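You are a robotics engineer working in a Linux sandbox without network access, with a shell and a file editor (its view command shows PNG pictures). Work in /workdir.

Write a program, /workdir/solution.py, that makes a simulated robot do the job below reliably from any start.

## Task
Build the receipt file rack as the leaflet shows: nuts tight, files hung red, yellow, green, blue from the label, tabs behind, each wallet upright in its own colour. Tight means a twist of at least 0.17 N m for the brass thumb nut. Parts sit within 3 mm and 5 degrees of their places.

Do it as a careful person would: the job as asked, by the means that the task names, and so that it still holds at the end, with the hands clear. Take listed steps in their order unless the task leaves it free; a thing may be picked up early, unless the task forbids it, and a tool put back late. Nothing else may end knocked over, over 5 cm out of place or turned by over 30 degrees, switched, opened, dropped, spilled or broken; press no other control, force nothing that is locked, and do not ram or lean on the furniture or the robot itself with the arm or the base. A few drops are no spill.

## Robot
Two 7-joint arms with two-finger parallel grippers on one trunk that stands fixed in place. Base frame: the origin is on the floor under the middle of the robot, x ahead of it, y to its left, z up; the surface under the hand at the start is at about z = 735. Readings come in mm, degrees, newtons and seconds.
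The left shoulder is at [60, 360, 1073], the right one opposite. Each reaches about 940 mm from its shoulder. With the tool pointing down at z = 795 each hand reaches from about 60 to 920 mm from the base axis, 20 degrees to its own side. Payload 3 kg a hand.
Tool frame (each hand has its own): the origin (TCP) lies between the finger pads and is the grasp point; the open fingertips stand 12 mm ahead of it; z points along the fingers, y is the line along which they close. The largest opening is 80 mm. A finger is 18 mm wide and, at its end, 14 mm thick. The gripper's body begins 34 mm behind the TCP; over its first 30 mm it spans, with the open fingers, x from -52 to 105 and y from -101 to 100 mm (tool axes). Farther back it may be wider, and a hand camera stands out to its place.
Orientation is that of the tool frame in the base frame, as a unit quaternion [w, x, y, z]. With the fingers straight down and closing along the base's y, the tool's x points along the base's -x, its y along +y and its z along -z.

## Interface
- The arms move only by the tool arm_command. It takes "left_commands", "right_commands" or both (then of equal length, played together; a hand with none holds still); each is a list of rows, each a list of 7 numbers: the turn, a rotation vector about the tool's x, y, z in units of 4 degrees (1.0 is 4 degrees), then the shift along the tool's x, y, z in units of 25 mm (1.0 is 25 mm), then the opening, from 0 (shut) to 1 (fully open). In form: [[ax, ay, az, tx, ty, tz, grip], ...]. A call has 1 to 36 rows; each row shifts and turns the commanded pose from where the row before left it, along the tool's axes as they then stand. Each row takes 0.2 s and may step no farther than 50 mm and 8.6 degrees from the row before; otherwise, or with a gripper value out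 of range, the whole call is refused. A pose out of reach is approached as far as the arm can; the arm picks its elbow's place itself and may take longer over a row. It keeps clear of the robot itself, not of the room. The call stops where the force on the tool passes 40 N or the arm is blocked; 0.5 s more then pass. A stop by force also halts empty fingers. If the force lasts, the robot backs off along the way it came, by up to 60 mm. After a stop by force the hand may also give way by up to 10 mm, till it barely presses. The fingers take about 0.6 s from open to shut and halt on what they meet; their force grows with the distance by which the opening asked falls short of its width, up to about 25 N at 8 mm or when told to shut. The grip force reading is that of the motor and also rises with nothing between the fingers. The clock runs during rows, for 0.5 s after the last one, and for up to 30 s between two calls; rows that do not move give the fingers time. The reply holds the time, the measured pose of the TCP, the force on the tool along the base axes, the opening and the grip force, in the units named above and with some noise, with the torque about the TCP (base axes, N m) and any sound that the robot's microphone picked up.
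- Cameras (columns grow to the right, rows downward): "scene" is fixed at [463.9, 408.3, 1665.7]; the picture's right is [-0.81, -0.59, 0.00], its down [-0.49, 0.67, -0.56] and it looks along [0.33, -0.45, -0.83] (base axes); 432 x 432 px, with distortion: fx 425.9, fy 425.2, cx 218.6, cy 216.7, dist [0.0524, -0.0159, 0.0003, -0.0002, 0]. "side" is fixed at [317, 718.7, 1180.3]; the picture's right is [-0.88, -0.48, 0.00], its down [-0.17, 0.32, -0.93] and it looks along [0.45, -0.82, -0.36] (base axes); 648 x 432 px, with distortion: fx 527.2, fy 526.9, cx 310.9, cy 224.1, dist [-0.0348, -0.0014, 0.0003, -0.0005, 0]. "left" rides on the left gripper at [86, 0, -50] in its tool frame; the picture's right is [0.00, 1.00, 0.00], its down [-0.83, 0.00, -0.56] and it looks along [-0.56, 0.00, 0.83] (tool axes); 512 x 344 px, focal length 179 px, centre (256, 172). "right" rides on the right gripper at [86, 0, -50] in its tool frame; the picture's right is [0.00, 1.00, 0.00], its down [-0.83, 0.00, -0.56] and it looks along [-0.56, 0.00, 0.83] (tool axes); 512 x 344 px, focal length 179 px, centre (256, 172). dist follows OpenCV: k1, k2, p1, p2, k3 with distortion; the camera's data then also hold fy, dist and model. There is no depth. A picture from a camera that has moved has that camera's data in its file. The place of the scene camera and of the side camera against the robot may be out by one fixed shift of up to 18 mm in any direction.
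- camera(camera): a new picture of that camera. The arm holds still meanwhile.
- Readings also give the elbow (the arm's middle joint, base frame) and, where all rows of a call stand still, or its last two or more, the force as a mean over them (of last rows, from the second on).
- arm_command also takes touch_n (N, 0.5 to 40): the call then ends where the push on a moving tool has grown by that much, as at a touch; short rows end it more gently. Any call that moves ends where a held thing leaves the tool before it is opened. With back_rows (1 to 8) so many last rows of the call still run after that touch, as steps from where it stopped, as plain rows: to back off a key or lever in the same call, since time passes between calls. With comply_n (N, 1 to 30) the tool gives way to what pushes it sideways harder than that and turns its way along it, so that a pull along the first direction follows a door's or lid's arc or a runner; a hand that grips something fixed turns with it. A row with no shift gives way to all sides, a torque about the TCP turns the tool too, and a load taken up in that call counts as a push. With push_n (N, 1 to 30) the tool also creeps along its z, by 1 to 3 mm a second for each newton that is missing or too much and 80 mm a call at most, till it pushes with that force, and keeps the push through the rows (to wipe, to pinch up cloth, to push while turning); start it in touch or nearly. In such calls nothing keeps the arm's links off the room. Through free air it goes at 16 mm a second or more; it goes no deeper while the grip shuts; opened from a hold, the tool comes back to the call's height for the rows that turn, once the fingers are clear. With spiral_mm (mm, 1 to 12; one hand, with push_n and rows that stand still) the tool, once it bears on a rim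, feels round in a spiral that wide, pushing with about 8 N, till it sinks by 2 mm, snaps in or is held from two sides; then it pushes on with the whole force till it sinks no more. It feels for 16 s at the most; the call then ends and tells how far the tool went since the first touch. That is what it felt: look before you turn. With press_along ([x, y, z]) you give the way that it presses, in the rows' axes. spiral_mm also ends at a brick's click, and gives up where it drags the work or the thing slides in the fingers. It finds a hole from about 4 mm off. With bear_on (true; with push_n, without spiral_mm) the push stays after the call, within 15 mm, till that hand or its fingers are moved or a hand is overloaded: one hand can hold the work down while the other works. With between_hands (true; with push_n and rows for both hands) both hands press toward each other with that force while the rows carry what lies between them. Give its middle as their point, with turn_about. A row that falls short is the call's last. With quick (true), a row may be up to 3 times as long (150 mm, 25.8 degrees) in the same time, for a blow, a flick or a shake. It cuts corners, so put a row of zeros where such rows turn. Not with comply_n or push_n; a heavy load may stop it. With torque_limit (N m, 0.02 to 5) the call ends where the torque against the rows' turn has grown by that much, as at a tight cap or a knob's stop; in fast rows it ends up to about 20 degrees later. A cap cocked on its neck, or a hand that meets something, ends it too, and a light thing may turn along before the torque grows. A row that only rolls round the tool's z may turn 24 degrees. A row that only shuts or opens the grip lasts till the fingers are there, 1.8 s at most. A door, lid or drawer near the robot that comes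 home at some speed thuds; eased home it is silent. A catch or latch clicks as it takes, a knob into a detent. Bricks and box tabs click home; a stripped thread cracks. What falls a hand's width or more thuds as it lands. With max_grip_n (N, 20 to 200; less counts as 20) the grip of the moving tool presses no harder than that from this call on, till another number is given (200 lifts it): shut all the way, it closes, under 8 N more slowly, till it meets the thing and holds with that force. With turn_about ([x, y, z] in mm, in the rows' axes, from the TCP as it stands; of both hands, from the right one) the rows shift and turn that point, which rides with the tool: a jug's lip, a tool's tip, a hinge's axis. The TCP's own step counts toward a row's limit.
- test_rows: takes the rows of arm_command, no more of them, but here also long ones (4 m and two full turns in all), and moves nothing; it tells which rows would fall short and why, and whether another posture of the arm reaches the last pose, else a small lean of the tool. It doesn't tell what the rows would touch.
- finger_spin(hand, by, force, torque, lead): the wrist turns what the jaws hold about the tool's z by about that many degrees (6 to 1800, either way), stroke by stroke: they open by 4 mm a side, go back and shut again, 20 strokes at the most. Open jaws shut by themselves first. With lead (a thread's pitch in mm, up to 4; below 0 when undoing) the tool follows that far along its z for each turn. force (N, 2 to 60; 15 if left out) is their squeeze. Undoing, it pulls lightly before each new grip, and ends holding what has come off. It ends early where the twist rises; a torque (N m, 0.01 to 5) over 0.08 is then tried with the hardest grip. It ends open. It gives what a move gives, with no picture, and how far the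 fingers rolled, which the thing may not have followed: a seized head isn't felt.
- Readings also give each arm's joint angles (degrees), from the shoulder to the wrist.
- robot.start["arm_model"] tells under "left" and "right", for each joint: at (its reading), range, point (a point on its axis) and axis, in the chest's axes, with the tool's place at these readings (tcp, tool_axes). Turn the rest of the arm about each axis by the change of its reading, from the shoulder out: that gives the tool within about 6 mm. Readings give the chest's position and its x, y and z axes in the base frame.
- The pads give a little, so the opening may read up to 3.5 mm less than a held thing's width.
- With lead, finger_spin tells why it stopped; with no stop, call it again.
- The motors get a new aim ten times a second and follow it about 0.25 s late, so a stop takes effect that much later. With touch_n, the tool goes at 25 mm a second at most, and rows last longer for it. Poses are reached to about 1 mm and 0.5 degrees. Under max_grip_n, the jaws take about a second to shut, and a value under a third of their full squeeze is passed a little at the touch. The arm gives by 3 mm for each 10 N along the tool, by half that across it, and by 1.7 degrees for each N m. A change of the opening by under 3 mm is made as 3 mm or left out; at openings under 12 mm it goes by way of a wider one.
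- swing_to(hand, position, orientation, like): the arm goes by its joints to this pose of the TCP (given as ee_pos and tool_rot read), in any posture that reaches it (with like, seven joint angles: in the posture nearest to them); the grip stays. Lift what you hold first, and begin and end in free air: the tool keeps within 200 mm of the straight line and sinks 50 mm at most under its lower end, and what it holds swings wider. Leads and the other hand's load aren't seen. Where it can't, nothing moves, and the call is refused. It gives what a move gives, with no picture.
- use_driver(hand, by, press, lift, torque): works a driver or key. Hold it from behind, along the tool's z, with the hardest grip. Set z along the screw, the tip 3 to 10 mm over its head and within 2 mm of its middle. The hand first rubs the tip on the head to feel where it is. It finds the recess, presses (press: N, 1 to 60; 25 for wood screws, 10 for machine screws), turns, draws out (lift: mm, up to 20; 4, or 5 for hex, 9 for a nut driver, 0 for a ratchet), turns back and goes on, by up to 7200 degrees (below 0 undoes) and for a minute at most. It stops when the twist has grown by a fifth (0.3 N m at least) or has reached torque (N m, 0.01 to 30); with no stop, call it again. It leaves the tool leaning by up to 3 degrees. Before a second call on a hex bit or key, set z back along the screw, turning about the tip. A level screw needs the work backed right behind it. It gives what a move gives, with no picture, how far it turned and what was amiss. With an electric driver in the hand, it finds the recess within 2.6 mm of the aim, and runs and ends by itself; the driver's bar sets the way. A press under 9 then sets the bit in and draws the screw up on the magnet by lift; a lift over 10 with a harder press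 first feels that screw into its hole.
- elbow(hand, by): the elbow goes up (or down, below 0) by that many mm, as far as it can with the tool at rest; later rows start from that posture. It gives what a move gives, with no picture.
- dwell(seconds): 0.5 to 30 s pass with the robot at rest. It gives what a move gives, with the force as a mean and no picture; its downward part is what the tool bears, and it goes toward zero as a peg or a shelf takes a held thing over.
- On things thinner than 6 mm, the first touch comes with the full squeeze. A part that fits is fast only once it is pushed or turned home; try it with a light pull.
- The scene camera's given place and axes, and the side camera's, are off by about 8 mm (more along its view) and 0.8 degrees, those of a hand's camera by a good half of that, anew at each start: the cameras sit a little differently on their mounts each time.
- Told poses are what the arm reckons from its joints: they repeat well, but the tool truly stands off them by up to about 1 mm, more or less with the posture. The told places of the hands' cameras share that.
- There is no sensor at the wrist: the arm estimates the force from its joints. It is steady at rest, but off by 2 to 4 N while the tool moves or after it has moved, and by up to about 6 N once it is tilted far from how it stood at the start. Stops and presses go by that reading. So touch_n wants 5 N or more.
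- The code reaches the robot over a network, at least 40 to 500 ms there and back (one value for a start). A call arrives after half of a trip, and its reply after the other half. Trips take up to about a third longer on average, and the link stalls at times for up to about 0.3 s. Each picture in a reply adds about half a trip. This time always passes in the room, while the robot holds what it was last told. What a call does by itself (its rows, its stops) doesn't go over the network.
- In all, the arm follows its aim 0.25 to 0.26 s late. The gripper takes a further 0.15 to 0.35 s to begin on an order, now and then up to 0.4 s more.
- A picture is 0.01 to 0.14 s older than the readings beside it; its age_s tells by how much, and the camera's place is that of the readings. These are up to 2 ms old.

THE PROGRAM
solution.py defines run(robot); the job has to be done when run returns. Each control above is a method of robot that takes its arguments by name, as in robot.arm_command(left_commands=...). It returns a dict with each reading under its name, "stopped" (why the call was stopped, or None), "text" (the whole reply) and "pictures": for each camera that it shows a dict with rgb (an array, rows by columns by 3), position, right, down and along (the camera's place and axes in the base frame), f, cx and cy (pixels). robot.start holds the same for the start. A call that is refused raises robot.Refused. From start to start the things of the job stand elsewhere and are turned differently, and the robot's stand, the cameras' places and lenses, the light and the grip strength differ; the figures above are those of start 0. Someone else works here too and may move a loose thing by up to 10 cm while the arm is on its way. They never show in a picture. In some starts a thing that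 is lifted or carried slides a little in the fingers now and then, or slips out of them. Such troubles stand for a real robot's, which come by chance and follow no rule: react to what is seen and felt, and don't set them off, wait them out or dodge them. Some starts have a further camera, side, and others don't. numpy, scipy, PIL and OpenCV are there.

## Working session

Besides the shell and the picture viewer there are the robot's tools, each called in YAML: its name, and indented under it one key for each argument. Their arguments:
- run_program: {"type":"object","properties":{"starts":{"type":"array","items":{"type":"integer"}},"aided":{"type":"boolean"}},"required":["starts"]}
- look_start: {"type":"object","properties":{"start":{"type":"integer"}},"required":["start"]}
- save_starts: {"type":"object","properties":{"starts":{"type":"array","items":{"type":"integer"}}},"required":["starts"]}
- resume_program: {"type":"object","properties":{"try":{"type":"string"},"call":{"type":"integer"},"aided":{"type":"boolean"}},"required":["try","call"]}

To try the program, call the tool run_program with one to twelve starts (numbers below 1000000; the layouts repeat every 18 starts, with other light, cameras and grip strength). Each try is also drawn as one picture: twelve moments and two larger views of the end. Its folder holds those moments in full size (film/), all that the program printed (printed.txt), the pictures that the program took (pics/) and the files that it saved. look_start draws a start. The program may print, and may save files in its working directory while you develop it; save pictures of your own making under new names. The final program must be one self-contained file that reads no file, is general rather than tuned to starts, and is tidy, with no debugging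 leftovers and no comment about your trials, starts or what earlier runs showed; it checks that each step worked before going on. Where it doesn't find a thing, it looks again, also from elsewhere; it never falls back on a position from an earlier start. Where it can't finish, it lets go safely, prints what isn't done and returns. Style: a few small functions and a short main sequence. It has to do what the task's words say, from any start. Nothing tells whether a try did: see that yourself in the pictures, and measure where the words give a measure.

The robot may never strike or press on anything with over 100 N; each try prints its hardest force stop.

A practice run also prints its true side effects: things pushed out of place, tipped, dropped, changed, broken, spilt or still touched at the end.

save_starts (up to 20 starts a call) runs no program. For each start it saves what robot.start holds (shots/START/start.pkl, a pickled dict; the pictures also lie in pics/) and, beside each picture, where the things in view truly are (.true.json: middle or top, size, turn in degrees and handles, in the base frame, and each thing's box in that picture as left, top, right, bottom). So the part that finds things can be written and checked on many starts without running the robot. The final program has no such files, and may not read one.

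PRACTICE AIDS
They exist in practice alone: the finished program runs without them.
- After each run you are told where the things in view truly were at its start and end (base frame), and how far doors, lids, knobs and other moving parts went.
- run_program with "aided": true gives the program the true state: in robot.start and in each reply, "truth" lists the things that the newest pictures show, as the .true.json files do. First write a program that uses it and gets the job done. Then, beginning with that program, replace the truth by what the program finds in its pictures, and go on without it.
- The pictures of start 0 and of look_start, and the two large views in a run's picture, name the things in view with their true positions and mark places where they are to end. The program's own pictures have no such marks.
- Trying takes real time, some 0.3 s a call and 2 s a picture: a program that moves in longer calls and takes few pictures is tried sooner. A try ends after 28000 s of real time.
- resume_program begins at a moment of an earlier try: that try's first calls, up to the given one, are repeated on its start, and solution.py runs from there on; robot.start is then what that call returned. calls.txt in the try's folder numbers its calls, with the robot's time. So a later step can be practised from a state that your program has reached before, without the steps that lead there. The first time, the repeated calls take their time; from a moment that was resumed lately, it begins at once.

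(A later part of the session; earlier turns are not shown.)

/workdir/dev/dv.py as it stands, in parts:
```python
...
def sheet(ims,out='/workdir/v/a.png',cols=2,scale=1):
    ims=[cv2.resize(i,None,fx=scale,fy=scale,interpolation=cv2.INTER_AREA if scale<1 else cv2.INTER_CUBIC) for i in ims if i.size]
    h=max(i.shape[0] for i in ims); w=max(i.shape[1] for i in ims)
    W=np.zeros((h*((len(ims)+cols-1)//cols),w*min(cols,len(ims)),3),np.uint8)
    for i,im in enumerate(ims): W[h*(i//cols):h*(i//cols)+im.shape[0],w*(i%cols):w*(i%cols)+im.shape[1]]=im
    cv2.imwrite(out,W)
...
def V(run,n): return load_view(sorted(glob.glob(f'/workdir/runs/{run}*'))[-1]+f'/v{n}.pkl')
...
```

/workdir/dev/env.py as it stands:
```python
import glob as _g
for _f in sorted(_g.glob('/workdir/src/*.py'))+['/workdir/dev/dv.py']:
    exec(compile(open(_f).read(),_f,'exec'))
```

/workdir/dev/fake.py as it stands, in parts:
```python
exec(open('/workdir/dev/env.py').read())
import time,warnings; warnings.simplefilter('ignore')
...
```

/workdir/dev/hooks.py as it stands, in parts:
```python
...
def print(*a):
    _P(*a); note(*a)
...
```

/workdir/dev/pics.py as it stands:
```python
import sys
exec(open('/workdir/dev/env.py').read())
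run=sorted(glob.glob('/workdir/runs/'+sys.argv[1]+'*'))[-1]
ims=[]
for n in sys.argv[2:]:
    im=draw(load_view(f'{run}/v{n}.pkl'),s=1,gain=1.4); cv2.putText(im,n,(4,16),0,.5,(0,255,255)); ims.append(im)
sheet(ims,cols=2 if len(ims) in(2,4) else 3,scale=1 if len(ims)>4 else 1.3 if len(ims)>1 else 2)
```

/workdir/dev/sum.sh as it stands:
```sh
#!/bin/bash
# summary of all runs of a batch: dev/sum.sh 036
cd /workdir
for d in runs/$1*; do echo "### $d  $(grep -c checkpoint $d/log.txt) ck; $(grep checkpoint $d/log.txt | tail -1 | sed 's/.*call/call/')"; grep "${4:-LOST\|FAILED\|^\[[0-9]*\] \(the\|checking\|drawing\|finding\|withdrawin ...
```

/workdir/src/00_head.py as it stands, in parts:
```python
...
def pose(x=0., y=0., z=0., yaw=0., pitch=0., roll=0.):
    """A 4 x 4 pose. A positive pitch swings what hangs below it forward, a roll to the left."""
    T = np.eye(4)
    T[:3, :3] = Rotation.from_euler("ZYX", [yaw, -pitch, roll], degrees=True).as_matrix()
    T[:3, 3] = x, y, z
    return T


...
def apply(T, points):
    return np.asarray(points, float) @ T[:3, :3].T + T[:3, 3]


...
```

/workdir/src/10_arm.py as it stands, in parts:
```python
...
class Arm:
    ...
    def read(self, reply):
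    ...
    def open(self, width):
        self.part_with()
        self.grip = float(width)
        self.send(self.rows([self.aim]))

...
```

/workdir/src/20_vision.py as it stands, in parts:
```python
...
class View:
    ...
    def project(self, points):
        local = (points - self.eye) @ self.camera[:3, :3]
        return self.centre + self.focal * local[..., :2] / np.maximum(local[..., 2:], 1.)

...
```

```bash
cd /workdir; sed -n '/checkpoint 12/,$p' runs/069_start132/log.txt | sed 's/  */ /g' | cut -c1-260 | head -40; tail -22 runs/069_start132/elbow.txt | sed 's/  */ /g'; echo; sed -n '/checkpoint 15/,/checkpoint 17/p' runs/069_start115/log.txt | sed 's/  */ /g' | cut -c1-170 | head -60
```

```text
[435] == checkpoint 12 call 435 t 729.2
[438] base 438 [773.42 13.91 765.99 -0.13] 1.0
[442] locate nut 442 [643.08 397.91 758. -0.28] 0.97 0.73
[445] locate nut 445 [642.76 397.65 758. -0.32] 1.0 0.89
[448] l 5 touch_n=5 at [642.9 398. 759.99] err [ 0.17 0.37 -0.54] [-0.2 0. 0.1] f [ 0.9 0.9 -0.2] t [-0.14 0.1 0.19] w 28.8 
[452] l 5 touch_n=5.0 at [610.7 15.7 760.09] err [-0.11 0.98 2.55] [-0.1 0. 0. ] f [ 3.8 -1.4 0.4] t [0.13 0.25 0.25] w 21.0 row 5 (left hand): TOUCH; the commanded pose now lies on the
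[454] TEXT left hand out of reach, approached as far as the arm can: row 2 (row 2: joint 5, 6 at its end (1 is at the shoulder); short by 31.0 mm and 1.0 degrees)
[454] the far right nut: the left arm cannot reach that far
[454] where send:171 <- _logged:1923 <- glide:182 <- move:191 <- park:615 <- use:596 <- take_nut:1087
[454] REPORT left [610. 16. 810. 0. 26. -0.] False
[454] REPORT right [ 480. -349. 1040. -0. -0. -0.] False
[455] TRUTH []
[457] TEXT left hand out of reach, approached as far as the arm can: row 1 (row 1: joint 5, 6 at its end (1 is at the shoulder); short by 20.0 mm and 1.0 degrees)
[457] the far right nut: the left arm cannot reach that far
[457] where send:171 <- _logged:1923 <- glide:182 <- move:191 <- park:615 <- free_hands:1763 <- attempt:1823
[457] REPORT left [609. 18. 828. -0. 26. -1.] False
[457] REPORT right [ 480. -349. 1040. -0. -0. -0.] False
[458] TRUTH []
[460] TEXT left hand out of reach, approached as far as the arm can: row 1 (row 1: joint 5, 6 at its end (1 is at the shoulder); short by 22.0 mm and 0.0 degrees)
[460] the far right nut: the left arm cannot reach that far
[460] where send:171 <- _logged:1923 <- glide:182 <- move:191 <- park:615 <- free_hands:1763 <- attempt:1823
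[460] REPORT left [608. 18. 840. 0. 26. -1.] False
[460] REPORT right [ 480. -349. 1040. -0. -0. -0.] False
[461] TRUTH []
[463] TEXT left hand out of reach, approached as far as the arm can: row 1 (row 1: joint 5, 6 at its end (1 is at the shoulder); short by 21.0 mm and 1.0 degrees)
[463] the far right nut: the left arm cannot reach that far
[463] where send:171 <- _logged:1923 <- glide:182 <- move:191 <- park:615 <- free_hands:1763 <- attempt:1823
[463] REPORT left [606. 20. 859. 0. 27. -2.] False
[463] REPORT right [ 480. -349. 1040. -0. -0. -0.] False
[464] TRUTH []
[466] TEXT left hand out of reach, approached as far as the arm can: row 1 (row 1: joint 5, 6 at its end (1 is at the shoulder); short by 24.0 mm and 0.0 degrees)
[466] the far right nut: the left arm cannot reach that far
[466] where send:171 <- _logged:1923 <- glide:182 <- move:191 <- park:615 <- free_hands:1763 <- attempt:1823
[466] REPORT left [606. 21. 870. -0. 27. -2.] False
[466] REPORT right [ 480. -349. 1040. -0. -0. -0.] False
[467] TRUTH []
[469] TEXT left hand out of reach, approached as far as the arm can: row 1 (row 1: joint 5, 6 at its end (1 is at the shoulder); short by 22.0 mm and 0.0 degrees)
[469] the far right nut: the left arm cannot reach that far
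[469] where send:171 <- _logged:1923 <- glide:182 <- move:191 <- park:615 <- free_hands:1763 <- attempt:1823
[469] REPORT left [605. 22. 880. 0. 28. -2.] False
460 l [608. 18. 840. 0. 26. -1.] elbow [ 277. 164. 1218.] j [ 44. 49. -7. 78. 160. -33. -125.]
462 l [608. 18. 841. 0. 26. -1.] elbow [ 277. 164. 1218.] j [ 44. 49. -7. 78. 160. -33. -125.]
463 l [606. 20. 859. 0. 27. -2.] elbow [ 270. 166. 1230.] j [ 45. 47. -9. 80. 163. -33. -127.]
465 l [607. 20. 859. 0. 27. -2.] elbow [ 271. 166. 1230.] j [ 45. 47. -9. 80. 163. -33. -127.]
466 l [606. 21. 870. -0. 27. -2.] elbow [ 268. 170. 1239.] j [ 45. 45. -9. 81. 162. -33. -127.]
468 l [606. 21. 871. -0. 27. -2.] elbow [ 268. 170. 1239.] j [ 45. 45. -9. 81. 162. -33. -127.]
469 l [605. 22. 880. 0. 28. -2.] elbow [ 264. 173. 1246.] j [ 45. 43. -8. 82. 162. -33. -127.]
471 l [605. 22. 880. 0. 28. -2.] elbow [ 264. 173. 1246.] j [ 45. 44. -8. 82. 162. -33. -127.]
472 l [604. 23. 889. 0. 28. -3.] elbow [ 261. 176. 1253.] j [ 45. 42. -8. 83. 162. -33. -127.]
474 l [604. 23. 889. 0. 28. -3.] elbow [ 261. 176. 1253.] j [ 45. 42. -8. 83. 162. -33. -127.]
475 l [603. 24. 901. 0. 28. -3.] elbow [ 258. 179. 1260.] j [ 45. 40. -8. 84. 161. -33. -127.]
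477 l [603. 24. 901. 0. 28. -3.] elbow [ 258. 179. 1260.] j [ 45. 40. -8. 84. 161. -33. -127.]
478 l [602. 25. 911. 0. 29. -3.] elbow [ 255. 184. 1267.] j [ 45. 39. -8. 85. 161. -33. -127.]
480 l [602. 25. 911. 0. 29. -3.] elbow [ 255. 184. 1267.] j [ 45. 39. -8. 85. 161. -33. -127.]
481 l [601. 26. 920. 0. 29. -4.] elbow [ 251. 187. 1273.] j [ 45. 38. -8. 86. 160. -33. -127.]
482 l [601. 25. 920. 0. 29. -4.] elbow [ 251. 187. 1273.] j [ 45. 38. -8. 86. 160. -33. -127.]
483 l [600. 26. 928. 0. 30. -4.] elbow [ 246. 187. 1277.] j [ 46. 37. -10. 86. 163. -33. -129.]
484 l [601. 26. 928. 0. 30. -4.] elbow [ 247. 187. 1277.] j [ 46. 37. -10. 86. 163. -33. -129.]
485 l [600. 28. 939. 1. 30. -4.] elbow [ 243. 191. 1284.] j [ 46. 35. -10. 87. 162. -33. -129.]
486 l [600. 28. 939. 1. 30. -4.] elbow [ 243. 191. 1284.] j [ 46. 35. -10. 87. 162. -33. -129.]
487 l [598. 28. 948. 0. 30. -5.] elbow [ 240. 195. 1289.] j [ 46. 34. -9. 88. 162. -33. -129.]
488 r [ 480. -350. 1040. -0. -0. -0.] elbow [ 30. -358. 1398.] j [ 0. -20. 1. 144. 0. 56. 1.]

[918] == checkpoint 15 call 918 t 1621.6
[921] base 921 [772.02 14.51 766.03 0.38] 1.0
[925] locate green file 925 [794.68 221.72 869. 0.16] 0.86 0.71
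[928] l 9 touch_n=5 at [779.8 235.4 860.95] err [ 0.2 -0.3 -0.01] [-0.1 -0.1 -0.2] f [0.3 0. 0.6] t [0.28 0.07 0.34] w 12.8 
[931] LOST green file [794.27 221.41 983.83 -0.01 0.21 -0.11] 0.0 after 2.4 [ -0.5 0. 115. ]
[931] l 9 at [779.3 235.4 975.75] err [ -0.25 -0.3 -108.21] [-0.1 -0.2 -0.2] f [ 0.3 -0.4 0.5] t [ 0.24 0.14 -0.13] w 0.0 row 5 (left hand): the held thing left the tool;
[931] the green file: the green file slipped out of the fingers
[931] where send:169 <- _logged:1923 <- glide:182 <- take_file:1270 <- set_file:1355 <- attempt:1826
[931] REPORT left [779. 235. 976. 0. 10. -0.] False
[931] REPORT right [ 480. -350. 1040. 0. -0. 0.] False
[932] TRUTH []
[935] swing left [ 0.3 -0.3 0.05] 0.32 [1.0, -19.9, 0.4, 144.7, 0.0, 55.1, 1.3]
[945] match green file [939, 942, 945] [791.4 221.52 802.22 0.29 0.04 -0.61] 0.84 0.59 0.63
[945] flips [-1245.91 -424.59 451.51 76.71]
[945] hunted green file [791.35 222.18 864.71 0.29 0.04 -0.61] 0.61
[948] base 948 [771.81 14.46 766.03 0.31] 1.0
[951] file blue file 951 [ 50.33 -1.22 149. -90.08 0. -0.01] 0.93 0.54
[955] locate green file 955 [794.26 222.33 864.71 0.36] 0.89 0.5
[958] l 9 touch_n=5 at [805.5 237.6 878.55] err [0.3 1.19 0.86] [-0.2 0. 0.4] f [ 0. 0.6 -0.2] t [ 0.16 -0.1 0.25] w 13.1 
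[964] sight green file 964 [ 3.21 0.28 2.91 0.07 -0.32 0.05] 0.92
[967] l 15 touch_n=5 at [ 740.5 6.2 1005.35] err [-0.11 -0.29 0.19] [-0.1 -0.2 0. ] f [-0.9 0.1 -0.2] t [0.05 0.03 0.1 ] w 1.9 
[968] l 15 touch_n=5 at [740.4 6. 934.85] err [-0.19 -0.5 -0.28] [-0. -0.1 0. ] f [ 1. -1.2 -1.3] t [0.23 0.08 0.02] w 1.9 
[970] l 8 touch_n=5 at [740.2 5.5 929.45] err [-0.39 -1.05 10.28] [-0.4 -0.2 -0. ] f [ 0.2 -1.1 -0.2] t [ 0.15 -0.02 0.04] w 1.9 row 6 (left hand): TOUCH; the commanded p
[970] hang [-45.33 -1.07 153.19 -90.06 0.39 0.19]
[975] file green file 975 [-43.88 2.97 149. -89.15 0. -0.14] 0.95 0.38
[978] l 9 touch_n=5 at [741.5 31.9 905.65] err [-0.09 -0.52 -1.33] [-0.1 0.1 -0.3] f [ 0. -0.2 0.1] t [ 0.14 -0.02 0.12] w 9.6 
[983] l 9 touch_n=5 at [740.6 28.9 905.95] err [-0.09 -0.37 4.92] [-0. 0.2 0.1] f [0.1 0.5 0.4] t [ 0.22 -0.02 0.17] w 1.6 row 8 (left hand): TOUCH; the commanded pose no
[983] hang [-45.06 -0.42 147.98 -89.84 0.07 -0.2 ]
[988] file green file 988 [-44.23 0.58 149.01 -88.92 -0. 0.24] 0.95 0.53
[990] l 18 touch_n=8 at [757.3 13.6 913.35] err [-0.48 -0.15 -0.68] [-0. 0.1 0.2] f [-0.5 -1.4 0.2] t [0.24 0.02 0.16] w 79.4 
[994] file green file 994 [ 14.97 6.14 151.95 -89.93 1.6 -0.23] 0.96 0.43
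[996] l 4 touch_n=8 at [759.3 8.4 913.85] err [-0.56 0.13 -0.14] [0.1 0.1 0.3] f [ 1.2 -0.3 0.6] t [0.1 0.36 0.14] w 79.4 
[1000] file green file 1000 [ 16.72 1.33 149. -87.68 0.01 -0.14] 0.96 0.42
[1001] == checkpoint 16 call 1001 t 1736.3
[1004] base 1004 [771.92 14.4 766.03 0.28] 1.0
[1008] locate yellow file 1008 [793.21 419.52 869. 0.45] 0.81 0.63
[1011] l 9 touch_n=5 at [776.8 433.4 861.05] err [-1.33 -0.04 0.01] [-0.2 0.3 0.1] f [-0.7 -0.3 0.5] t [ 0.15 -0.15 0.15] w 13.4 
[1017] sight yellow file 1017 [ 2.57 -1.95 -2.1 -0.1 -0.23 0.92] 0.81
[1019] l 15 touch_n=5 at [743. 31.9 989.05] err [0.3 0.08 0.22] [-0.1 0.1 -0. ] f [ 0.7 -1. -1. ] t [0.19 0.11 0.16] w 1.6 
[1020] l 15 touch_n=5 at [742.3 31.3 918.85] err [-0.34 -0.5 0.04] [-0.1 0.1 -0. ] f [ 1.2 -0.9 -0.7] t [0.33 0.09 0.12] w 1.6 
[1022] l 9 touch_n=5 at [742.5 31.9 907.35] err [-0.17 0.04 4.5 ] [ 0.1 0.1 -0. ] f [ 0.6 0.2 -0.1] t [0.18 0.03 0.08] w 1.6 row 9 (left hand): TOUCH; the commanded pose 
[1022] hang [-45.13 0.05 147.56 -89.99 -0.09 -0.18]
[1027] file yellow file 1027 [-43.06 -0.06 148.99 -89.57 0.01 -0.03] 0.92 0.68
[1029] l 9 touch_n=8 at [724.4 14.2 914.55] err [0.51 0.01 0.52] [-0. 0.2 0.1] f [-0.1 -0.6 -0.1] t [ 0.07 -0.04 -0.09] w 80.0 
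[1033] file yellow file 1033 [-18.84 0.35 149. -89.79 0. -0.05] 0.92 0.7
[1035] l 4 touch_n=8 at [725.4 13.7 914.05] err [-0.35 -0.1 -0.02] [0.1 0. 0.1] f [ 0. -0.8 -0.5] t [0.05 0.03 0.17] w 80.0 
[1039] file yellow file 1039 [-17.55 0.18 149. -89.85 0. -0.06] 0.93 0.65
[1040] == checkpoint 17 call 1040 t 1790.3
```

```bash
cd /workdir && sed -n '/checkpoint 5/,$p' runs/069_start127/log.txt | sed 's/  */ /g' | cut -c1-200 | head -40; ls runs/069_start127/*.png; dev/sum.sh 069_start128 170 40; dev/sum.sh 069_start131 170 30; dev/sum.sh 069_start126
```

```text
[161] == checkpoint 5 call 161 t 227.7
[164] swing left [-0.5 0. 0.24] 0.28 [0.5, -20.1, 0.7, 144.8, 0.6, 55.2, 1.0]
[168] post 168 [-0.26 0.18 -0.08 0.03] 0.92
[172] LOST post [ 773.97 -165.45 968.83 0.08 0.24 -0.14] 0.0 after 2.8 [ 0.3 0.7 72.5]
[172] r 2 at [ 774.04 -165.5 950.83] err [-0.25 1.02 0.86] [-0.1 -0.3 0. ] f [-0.2 0.6 0.2] t [ 0.07 0.1 -0.31] w 0.0 row 2 (right hand): the held thing left the tool; the comman
[172] the near left post: the post slipped out of the fingers
[172] where send:169 <- _logged:1923 <- glide:182 <- take_post:958 <- set_post:1007 <- attempt:1826
[172] REPORT left [ 480. 350. 1040. 0. 0. -0.] False
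[172] REPORT right [ 774. -165. 951. 0. 28. -0.] False
[173] TRUTH []
[177] swing right [ 0.34 -0.1 0.03] 0.16 [0.4, -20.1, 0.7, 144.8, 0.2, 55.2, 1.1]
[186] match post [180, 183, 186] [ 845.79 -209.51 751.54 -99.43 7.2 88.16] 0.95 0.78 0.79
[195] match post [189, 192, 195, 180, 183, 186] [ 843.77 -209. 756.34 115.28 89.57 -124.9 ] 0.82 0.72 0.96
[195] flips [-377.91 -377.49 -784.15 -784.05]
[195] hunted post [ 918.73 -221.71 750.67 79.46 -75. 89.05] 89.76
[197] swing right [ 0.34 -0.1 -0.47] 0.43 [1.3, -20.1, -0.2, 144.8, 0.1, 55.1, 1.3]
[197] the near left post: the post lies where the hands cannot get at it
[197] where recover:1780 <- attempt:1825
[197] REPORT left [ 480. 350. 1040. 0. -0. -0.] False
[197] REPORT right [ 480. -350. 1040. -0. 0. 0.] False
[198] TRUTH []
[209] match post [203, 206, 209] [ 845.59 -209.39 751.96 -99.5 2.28 -91.31] 0.77 0.62 0.79
[219] match post [212, 215, 219, 203, 206, 209] [ 843.32 -208.83 756.9 -97.71 89.38 -91.96] 0.82 0.72 0.88
[219] flips [-873.45 -883.62 -309.05 -309.51]
[219] hunted post [ 918.24 -221.6 750.87 80.4 -75. 90.08] 90.02
[221] swing right [0.94 0.4 0.03] 0.36 [0.7, -20.1, 0.6, 144.8, 0.1, 55.0, 1.2]
[221] the near left post: the post lies where the hands cannot get at it
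[221] where recover:1780 <- attempt:1825
[221] REPORT left [ 480. 350. 1040. 0. -0. -0.] False
[221] REPORT right [ 481. -350. 1040. 0. 0. -0.] False
[222] TRUTH []
[234] match post [228, 231, 234] [ 750.77 -337.61 810.24 -177.28 -17.32 175.52] 0.66 0.33 0.5
[234] the near left post: the post is nowhere in sight
[234] where recover:1774 <- attempt:1825
[234] REPORT left [ 480. 350. 1040. 0. -0. -0.] False
[234] REPORT right [ 863. -286. 1024. 0. 15. -0.] False
[235] TRUTH []
[239] swing right [ 0.14 -0.6 -0.07] 0.38 [1.1, -20.0, -0.1, 144.7, 0.3, 55.4, 0.7]
[248] match post [242, 245, 248] [ 845.32 -209.38 752.41 -127.31 -87.22 -117.74] 0.77 0.63 0.81
[257] match post [251, 254, 257, 242, 245, 248] [ 843.53 -208.93 756.84 122.89 89.77 47.45] 0.81 0.69 0.89
runs/069_start127/film.png
runs/069_start127/scene173.png
runs/069_start127/scene198.png
runs/069_start127/scene222.png
runs/069_start127/scene235.png
runs/069_start127/scene260.png
runs/069_start127/scene283.png
runs/069_start127/scene306.png
runs/069_start127/scene309.png
runs/069_start127/scene332.png
### runs/069_start128  24 ck; call 1333 t 2183.3
[135] the weight: the weight cannot be got at
[149] hunted weight [ 611.1 -397.67 775.62 82.32 -0.2 3.94] 3.94
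[176] the weight: the right hand met something on its way
[179] LOST weight [ 592.39 -149.65 793.23 -97.87 -0.09 -0.13] 0.0 after 6.4 [-15.1 248.3 17.9]
[180] the weight: the weight slipped out of the fingers
[194] hunted weight [ 571.97 -209.95 773.2 -89.53 0.31 11.66] 11.66
[197] transfer right [ 573.18 -209.97 767.32 -89.53 0.31 11.66] [ 634.66 -356.05 768. 0.03 -0. 0. ] [ 0. 0. -6.] 789.32
[216] hunted weight [ 634.47 -355.78 775.31 -0.27 -0.3 -0.13] 0.33
[339] LOST post [ 802.01 -171.01 967.55 -0.36 0.24 -0.03] 0.0 after 4.2 [-82.7 97.4 71.6]
[339] the far right post: the post slipped out of the fingers
[362] hunted post [ 723.95 -322.67 750.94 -35.15 29.54 101.04] 99.59
[365] transfer right [ 792.28 -202.62 786.27 60.35 -0.41 -0. ] [ 611.69 -422.15 761.82 -89.97 -10. 0. ] [ 11.82 0. -142.08] 936.82
[393] hunted post [ 612.28 -280.56 749.45 -0.01 0. -89.82] 89.82
[427] hunted post [ 612.31 -326.99 902.95 4.64 0.09 0.08] 0.12
[607] the near left nut: the grip closed to 0.0 mm on a part of 22 mm
[630] hunted nut [605.95 209.52 758.42 -4.75 -0.61 -0.21] 0.64
[772] LOST nut [ 609.29 -192.92 817.45 -0.09 0.07 0.14] 0.0 after 2.5 [ -1.6 -106.7 59.3]
[772] the far right nut: the nut slipped out of the fingers
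[795] hunted nut [ 610.51 -162.72 759.02 2.73 0.72 -0.06] 0.72
[798] transfer right [ 610.4 -162.72 767.02 2.73 0.72 -0.06] [609.52 -86.06 766. 0.03 -0. 0. ] [0. 0. 8.] 789.02
[825] hunted nut [609.67 -86.3 758.52 -7.29 2.93 -1.42] 3.25
### runs/069_start131  24 ck; call 1214 t 2201.8
[442] LOST nut [610.91 321.51 786.32 0.05 0.18 0.22] 0.0 after 1.1 [-20.8 0.5 28.9]
[442] the far right nut: the nut slipped out of the fingers
[465] hunted nut [628.42 320.37 758.09 2.93 0.51 0.22] 0.55
[481] the far right nut: the nut is not in sight
[504] hunted nut [614.05 190.91 758.76 -5.17 -0.05 -0.49] 0.49
[611] the near right nut: the nut lies where the fingers have no room
[634] hunted nut [672.94 384.32 758.4 3.44 0.11 0.13] 0.17
[660] hunted nut [642.12 384.32 758.24 3.74 -0.69 -0.22] 0.72
[935] LOST red wallet [ 812.06 -284.31 1118.46 -0.07 0.17 -0.22] 0.0 after 3.8 [ 0.3 0. 238.6]
[935] the red wallet: the red wallet slipped out of the fingers
[950] hunted red wallet [ 687.24 -166.37 761. 13.32 4.59 -87.9 ] 87.91
[970] hunted red wallet [ 597.9 -161.58 748.38 7.49 0.32 -89.63] 89.63
[973] transfer right [ 521.88 -177.62 747.91 67.49 0.48 -90.09] [ 588.84 -184.6 874. -69.96 60. -0. ] [-77.46 0. -6. ] 922.91
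[996] hunted red wallet [ 615.67 -258.24 880.27 -69.63 -0.11 0.63] 0.64
[1071] LOST yellow wallet [ 787.94 -240.99 1111.12 34.87 -0.13 -0.09] 0.0 after 5.6 [-11.6 110.6 231.9]
[1071] the yellow wallet: the yellow wallet slipped out of the fingers
[1086] hunted yellow wallet [ 685.68 -157.46 762.99 19.48 4.7 -86.62] 86.63
[1105] hunted yellow wallet [ 622.09 -133.46 747.66 -7.15 0.37 -90.2 ] 90.2
[1123] hunted yellow wallet [ 591.57 -151.42 748.99 -8.33 11.43 -88.41] 88.44
[1126] transfer right [ 510.05 -210.21 732.43 67.25 4.45 -100.66] [ 614.7 -255.49 900. -69.96 -15. 0. ] [-74. 0. -70.] 832.43
[1149] hunted yellow wallet [ 638.39 -320.3 825.24 9.97 -89.52 79.77] 89.91
[1152] transfer right [ 623.97 -282.86 899.18 -69.33 -44.91 0.67] [ 590.03 -187.85 840. -69.96 45. -0. ] [-74. 0. -40.] 940.0
[1175] hunted yellow wallet [ 615.15 -256.36 879.62 -70.55 0.24 0.59] 0.64
### runs/069_start126  24 ck; call 940 t 1870.2
[389] the near left nut: the nut is not in sight
[412] hunted nut [629.82 162.82 758.57 3.51 2.53 0.29] 2.54
```

```bash
cd /workdir && awk '$1>=400 && $1<=456' runs/069_start132/elbow.txt | sed 's/  */ /g' | grep " l " | awk 'NR%1==0' | tail -32; echo; python3 - <<'E'
import glob,re,numpy as np
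for f in sorted(glob.glob('/workdir/runs/06[2589]*/elbow.txt')):
    n=0; first=None
    for l in open(f):
        j=np.array(l.split('j [')[1].strip(']\n').split(),float)
        if j[5]<-5 and abs(j[4])>80:
            n+=1; first=first or re.sub(' +',' ',l.strip())
    if n: print(f[14:27],n,first)
E
```

```text
420 l [691. 119. 923. 57. 1. 0.] elbow [ 243. 183. 1277.] j [ 57. 40. -44. 96. 31. 57. 60.]
421 l [691. 120. 923. 57. 0. 0.] elbow [ 244. 183. 1277.] j [ 57. 40. -43. 95. 31. 58. 60.]
422 l [691. 120. 923. 57. 0. 0.] elbow [ 244. 183. 1277.] j [ 57. 40. -43. 95. 31. 58. 60.]
423 l [691. 120. 923. 46. 0. 0.] elbow [ 246. 189. 1280.] j [ 55. 39. -41. 96. 29. 57. 50.]
424 l [691. 120. 923. 45. 0. 0.] elbow [ 246. 189. 1281.] j [ 55. 39. -41. 96. 29. 57. 49.]
425 l [691. 120. 923. 45. 0. 0.] elbow [ 246. 190. 1281.] j [ 55. 39. -41. 96. 29. 57. 49.]
426 l [691. 120. 923. 33. 0. 0.] elbow [ 248. 195. 1283.] j [ 53. 38. -39. 96. 27. 56. 38.]
427 l [691. 120. 923. 33. 0. 0.] elbow [ 248. 195. 1283.] j [ 53. 38. -39. 96. 27. 56. 38.]
428 l [691. 120. 923. 33. 0. 0.] elbow [ 248. 195. 1283.] j [ 53. 38. -39. 96. 27. 56. 38.]
429 l [691. 119. 923. 21. -0. 0.] elbow [ 249. 197. 1284.] j [ 52. 38. -38. 96. 26. 56. 27.]
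430 l [691. 119. 924. 21. 0. 0.] elbow [ 248. 196. 1284.] j [ 53. 38. -38. 96. 26. 56. 27.]
431 l [691. 119. 924. 21. 0. 0.] elbow [ 248. 196. 1284.] j [ 53. 38. -38. 96. 26. 56. 27.]
432 l [691. 120. 924. 10. 0. 0.] elbow [ 250. 203. 1287.] j [ 51. 37. -36. 96. 25. 55. 16.]
433 l [691. 120. 924. 9. -0. 0.] elbow [ 251. 202. 1286.] j [ 51. 37. -35. 95. 24. 56. 16.]
434 l [631. 119. 983. -0. 15. 0.] elbow [ 172. 248. 1359.] j [ 66. 17. -43. 120. 8. 34. 19.]
436 l [683. 13. 994. -0. 15. 1.] elbow [ 208. 183. 1304.] j [ 63. 33. -38. 96. 15. 46. 22.]
437 l [683. 13. 994. -0. 15. 1.] elbow [ 208. 184. 1305.] j [ 63. 32. -38. 96. 15. 45. 22.]
439 l [589. 304. 961. -0. 0. 0.] elbow [ 169. 316. 1378.] j [ 53. 8. -47. 129. 8. 46. 0.]
440 l [589. 304. 931. -0. 0. 0.] elbow [ 183. 295. 1368.] j [ 54. 13. -48. 130. 14. 42. -4.]
441 l [589. 305. 931. -0. 0. 0.] elbow [ 183. 295. 1368.] j [ 54. 13. -48. 130. 14. 42. -4.]
443 l [618. 399. 818. -1. 25. 0.] elbow [ 282. 360. 1313.] j [ -4. 28. 10. 129. 74. -7. -72.]
444 l [618. 399. 818. -1. 25. 1.] elbow [ 282. 361. 1313.] j [ -4. 28. 10. 129. 74. -7. -72.]
446 l [642. 398. 782. -0. 25. 1.] elbow [ 313. 373. 1279.] j [ -7. 37. 14. 122. 74. -10. -74.]
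447 l [643. 397. 780. 0. 25. -0.] elbow [ 314. 380. 1277.] j [-10. 37. 16. 121. 74. -10. -75.]
448 l [643. 398. 760. 0. 25. -0.] elbow [ 326. 412. 1255.] j [-18. 43. 26. 119. 72. -16. -78.]
449 l [643. 398. 760. 0. 25. -0.] elbow [ 326. 412. 1255.] j [-19. 43. 26. 119. 72. -16. -78.]
450 l [611. 397. 789. 0. 25. -0.] elbow [ 300. 428. 1283.] j [-26. 37. 33. 128. 70. -19. -76.]
451 l [611. 15. 772. 0. 25. -0.] elbow [ 293. 152. 1168.] j [ 43. 59. -6. 72. 158. -32. -122.]
452 l [611. 16. 760. 0. 25. -0.] elbow [ 300. 158. 1163.] j [ 40. 59. 1. 73. 147. -32. -114.]
453 l [611. 15. 760. 0. 25. -0.] elbow [ 301. 158. 1162.] j [ 40. 60. 2. 73. 147. -32. -114.]
454 l [610. 16. 810. 0. 26. -0.] elbow [ 284. 155. 1194.] j [ 44. 54. -8. 75. 162. -33. -125.]
456 l [610. 16. 810. 0. 26. -0.] elbow [ 284. 155. 1194.] j [ 44. 54. -8. 75. 162. -33. -125.]

069_start132/ 28 451 l [611. 15. 772. 0. 25. -0.] elbow [ 293. 152. 1168.] j [ 43. 59. -6. 72. 158. -32. -122.]
```

```bash
cd /workdir && python3 dev/pics.py 069_start127 180 186 189 192 && cp v/a.png v/b.png; python3 dev/pics.py 069_start115 975 988 994 1000
```

```text
(no output)
```

View /workdir/v/b.png

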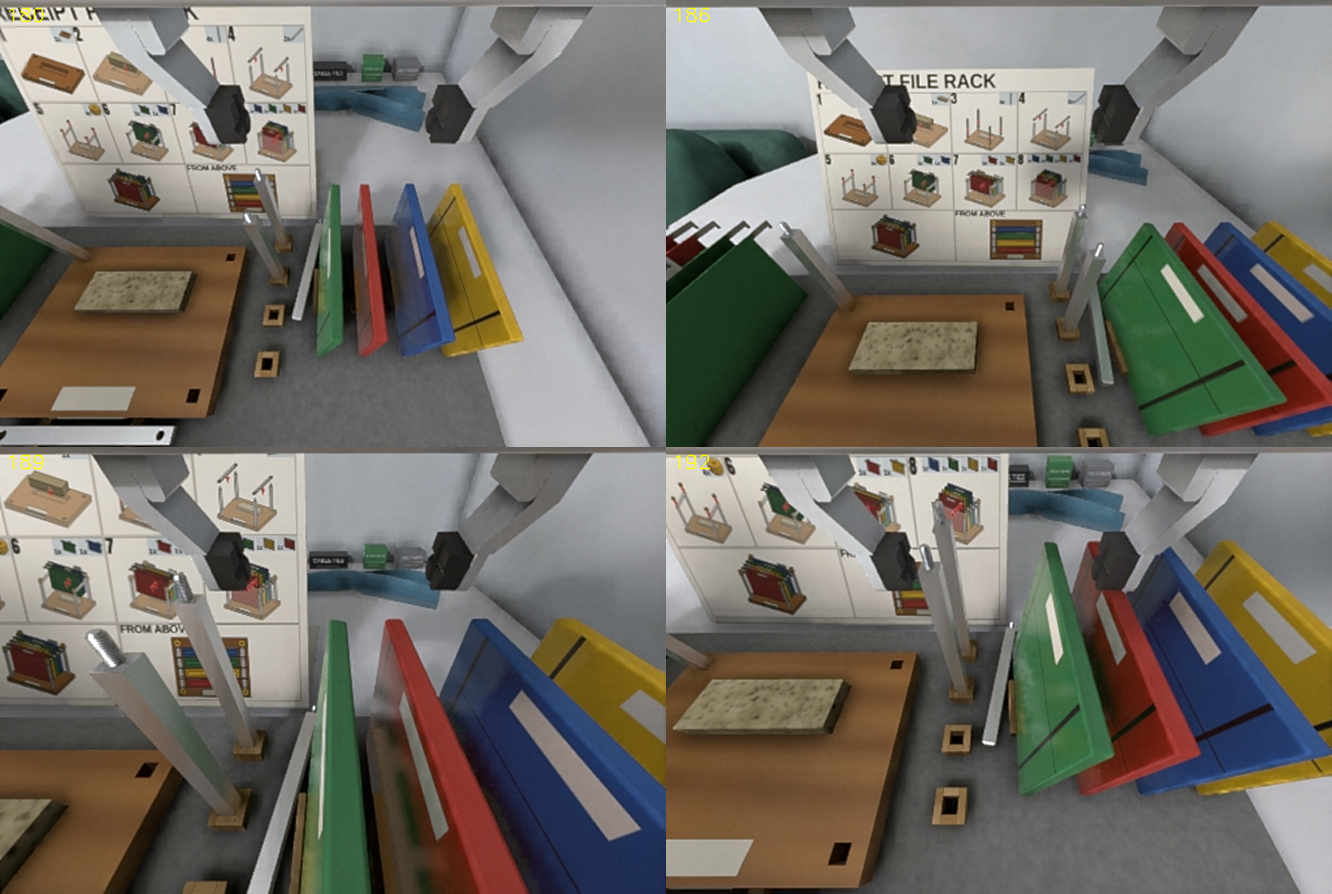

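View /workdir/v/a.png

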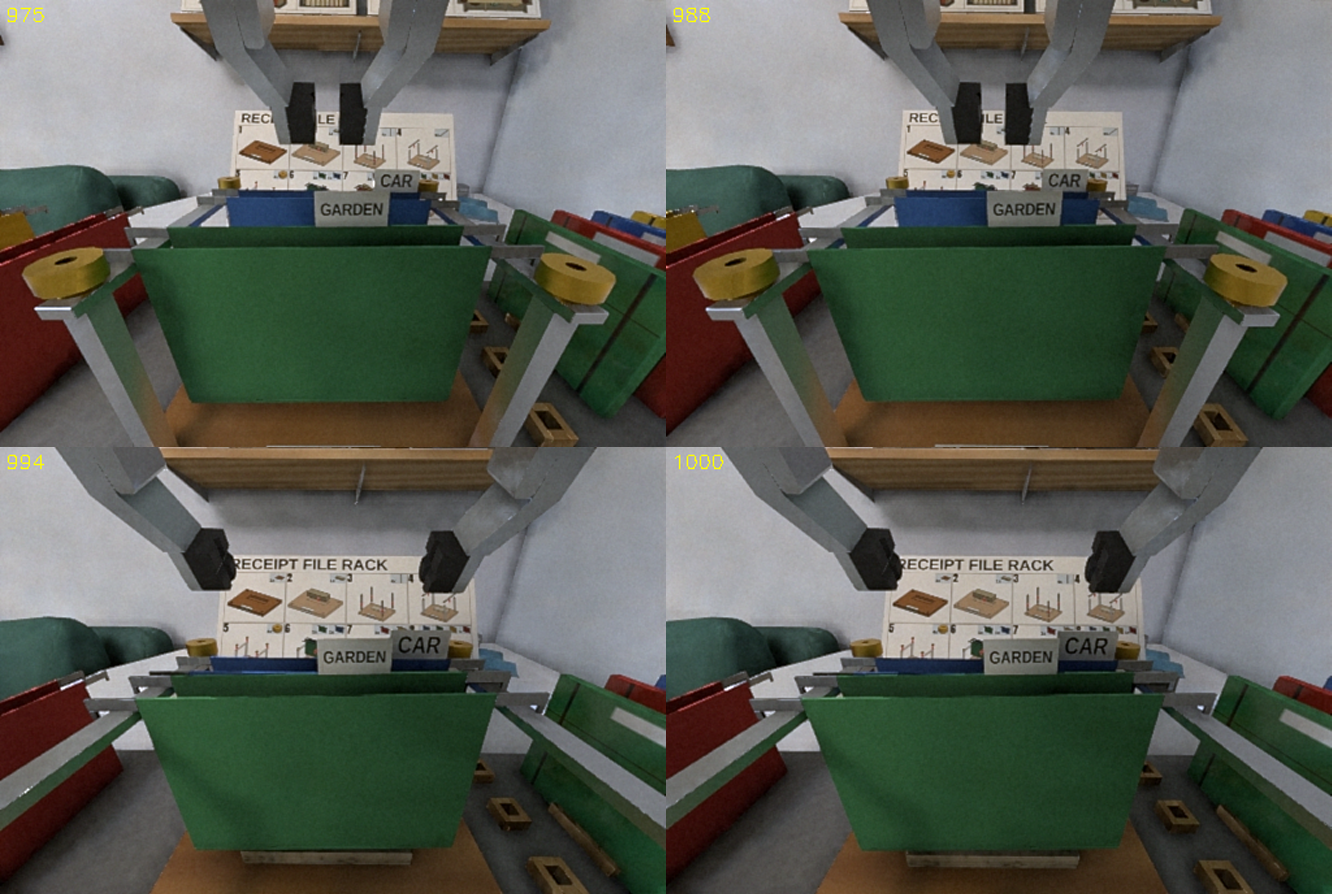

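```bash
cd /workdir && cat > /tmp/g.py <<'E'
exec(open('/workdir/dev/env.py').read())
ims=[]
base=pose(771.81,14.46,766.03,.31)
for n,x in ((975,-44),(988,-44),(994,15),(1000,17),(1027,-43),(1033,-19)):
    v=V('069_start115',n)
    row=[]
    for s in (1,-1):
        c=v.project(apply(base,(x,106*s,143))); 
        im=cv2.getRectSubPix(np.clip(v.rgb*1.3,0,255).astype(np.uint8),(80,44),(float(c[0]),float(c[1])))[::-1,::-1,::-1]
        row.append(cv2.resize(im,None,fx=6,fy=6,interpolation=cv2.INTER_CUBIC))
    im=np.hstack(row).copy(); cv2.putText(im,str(n),(5,20),0,.7,(0,255,255),2); ims.append(im)
sheet(ims,cols=2)
E
python3 /tmp/g.py
```

```text
(no output)
```

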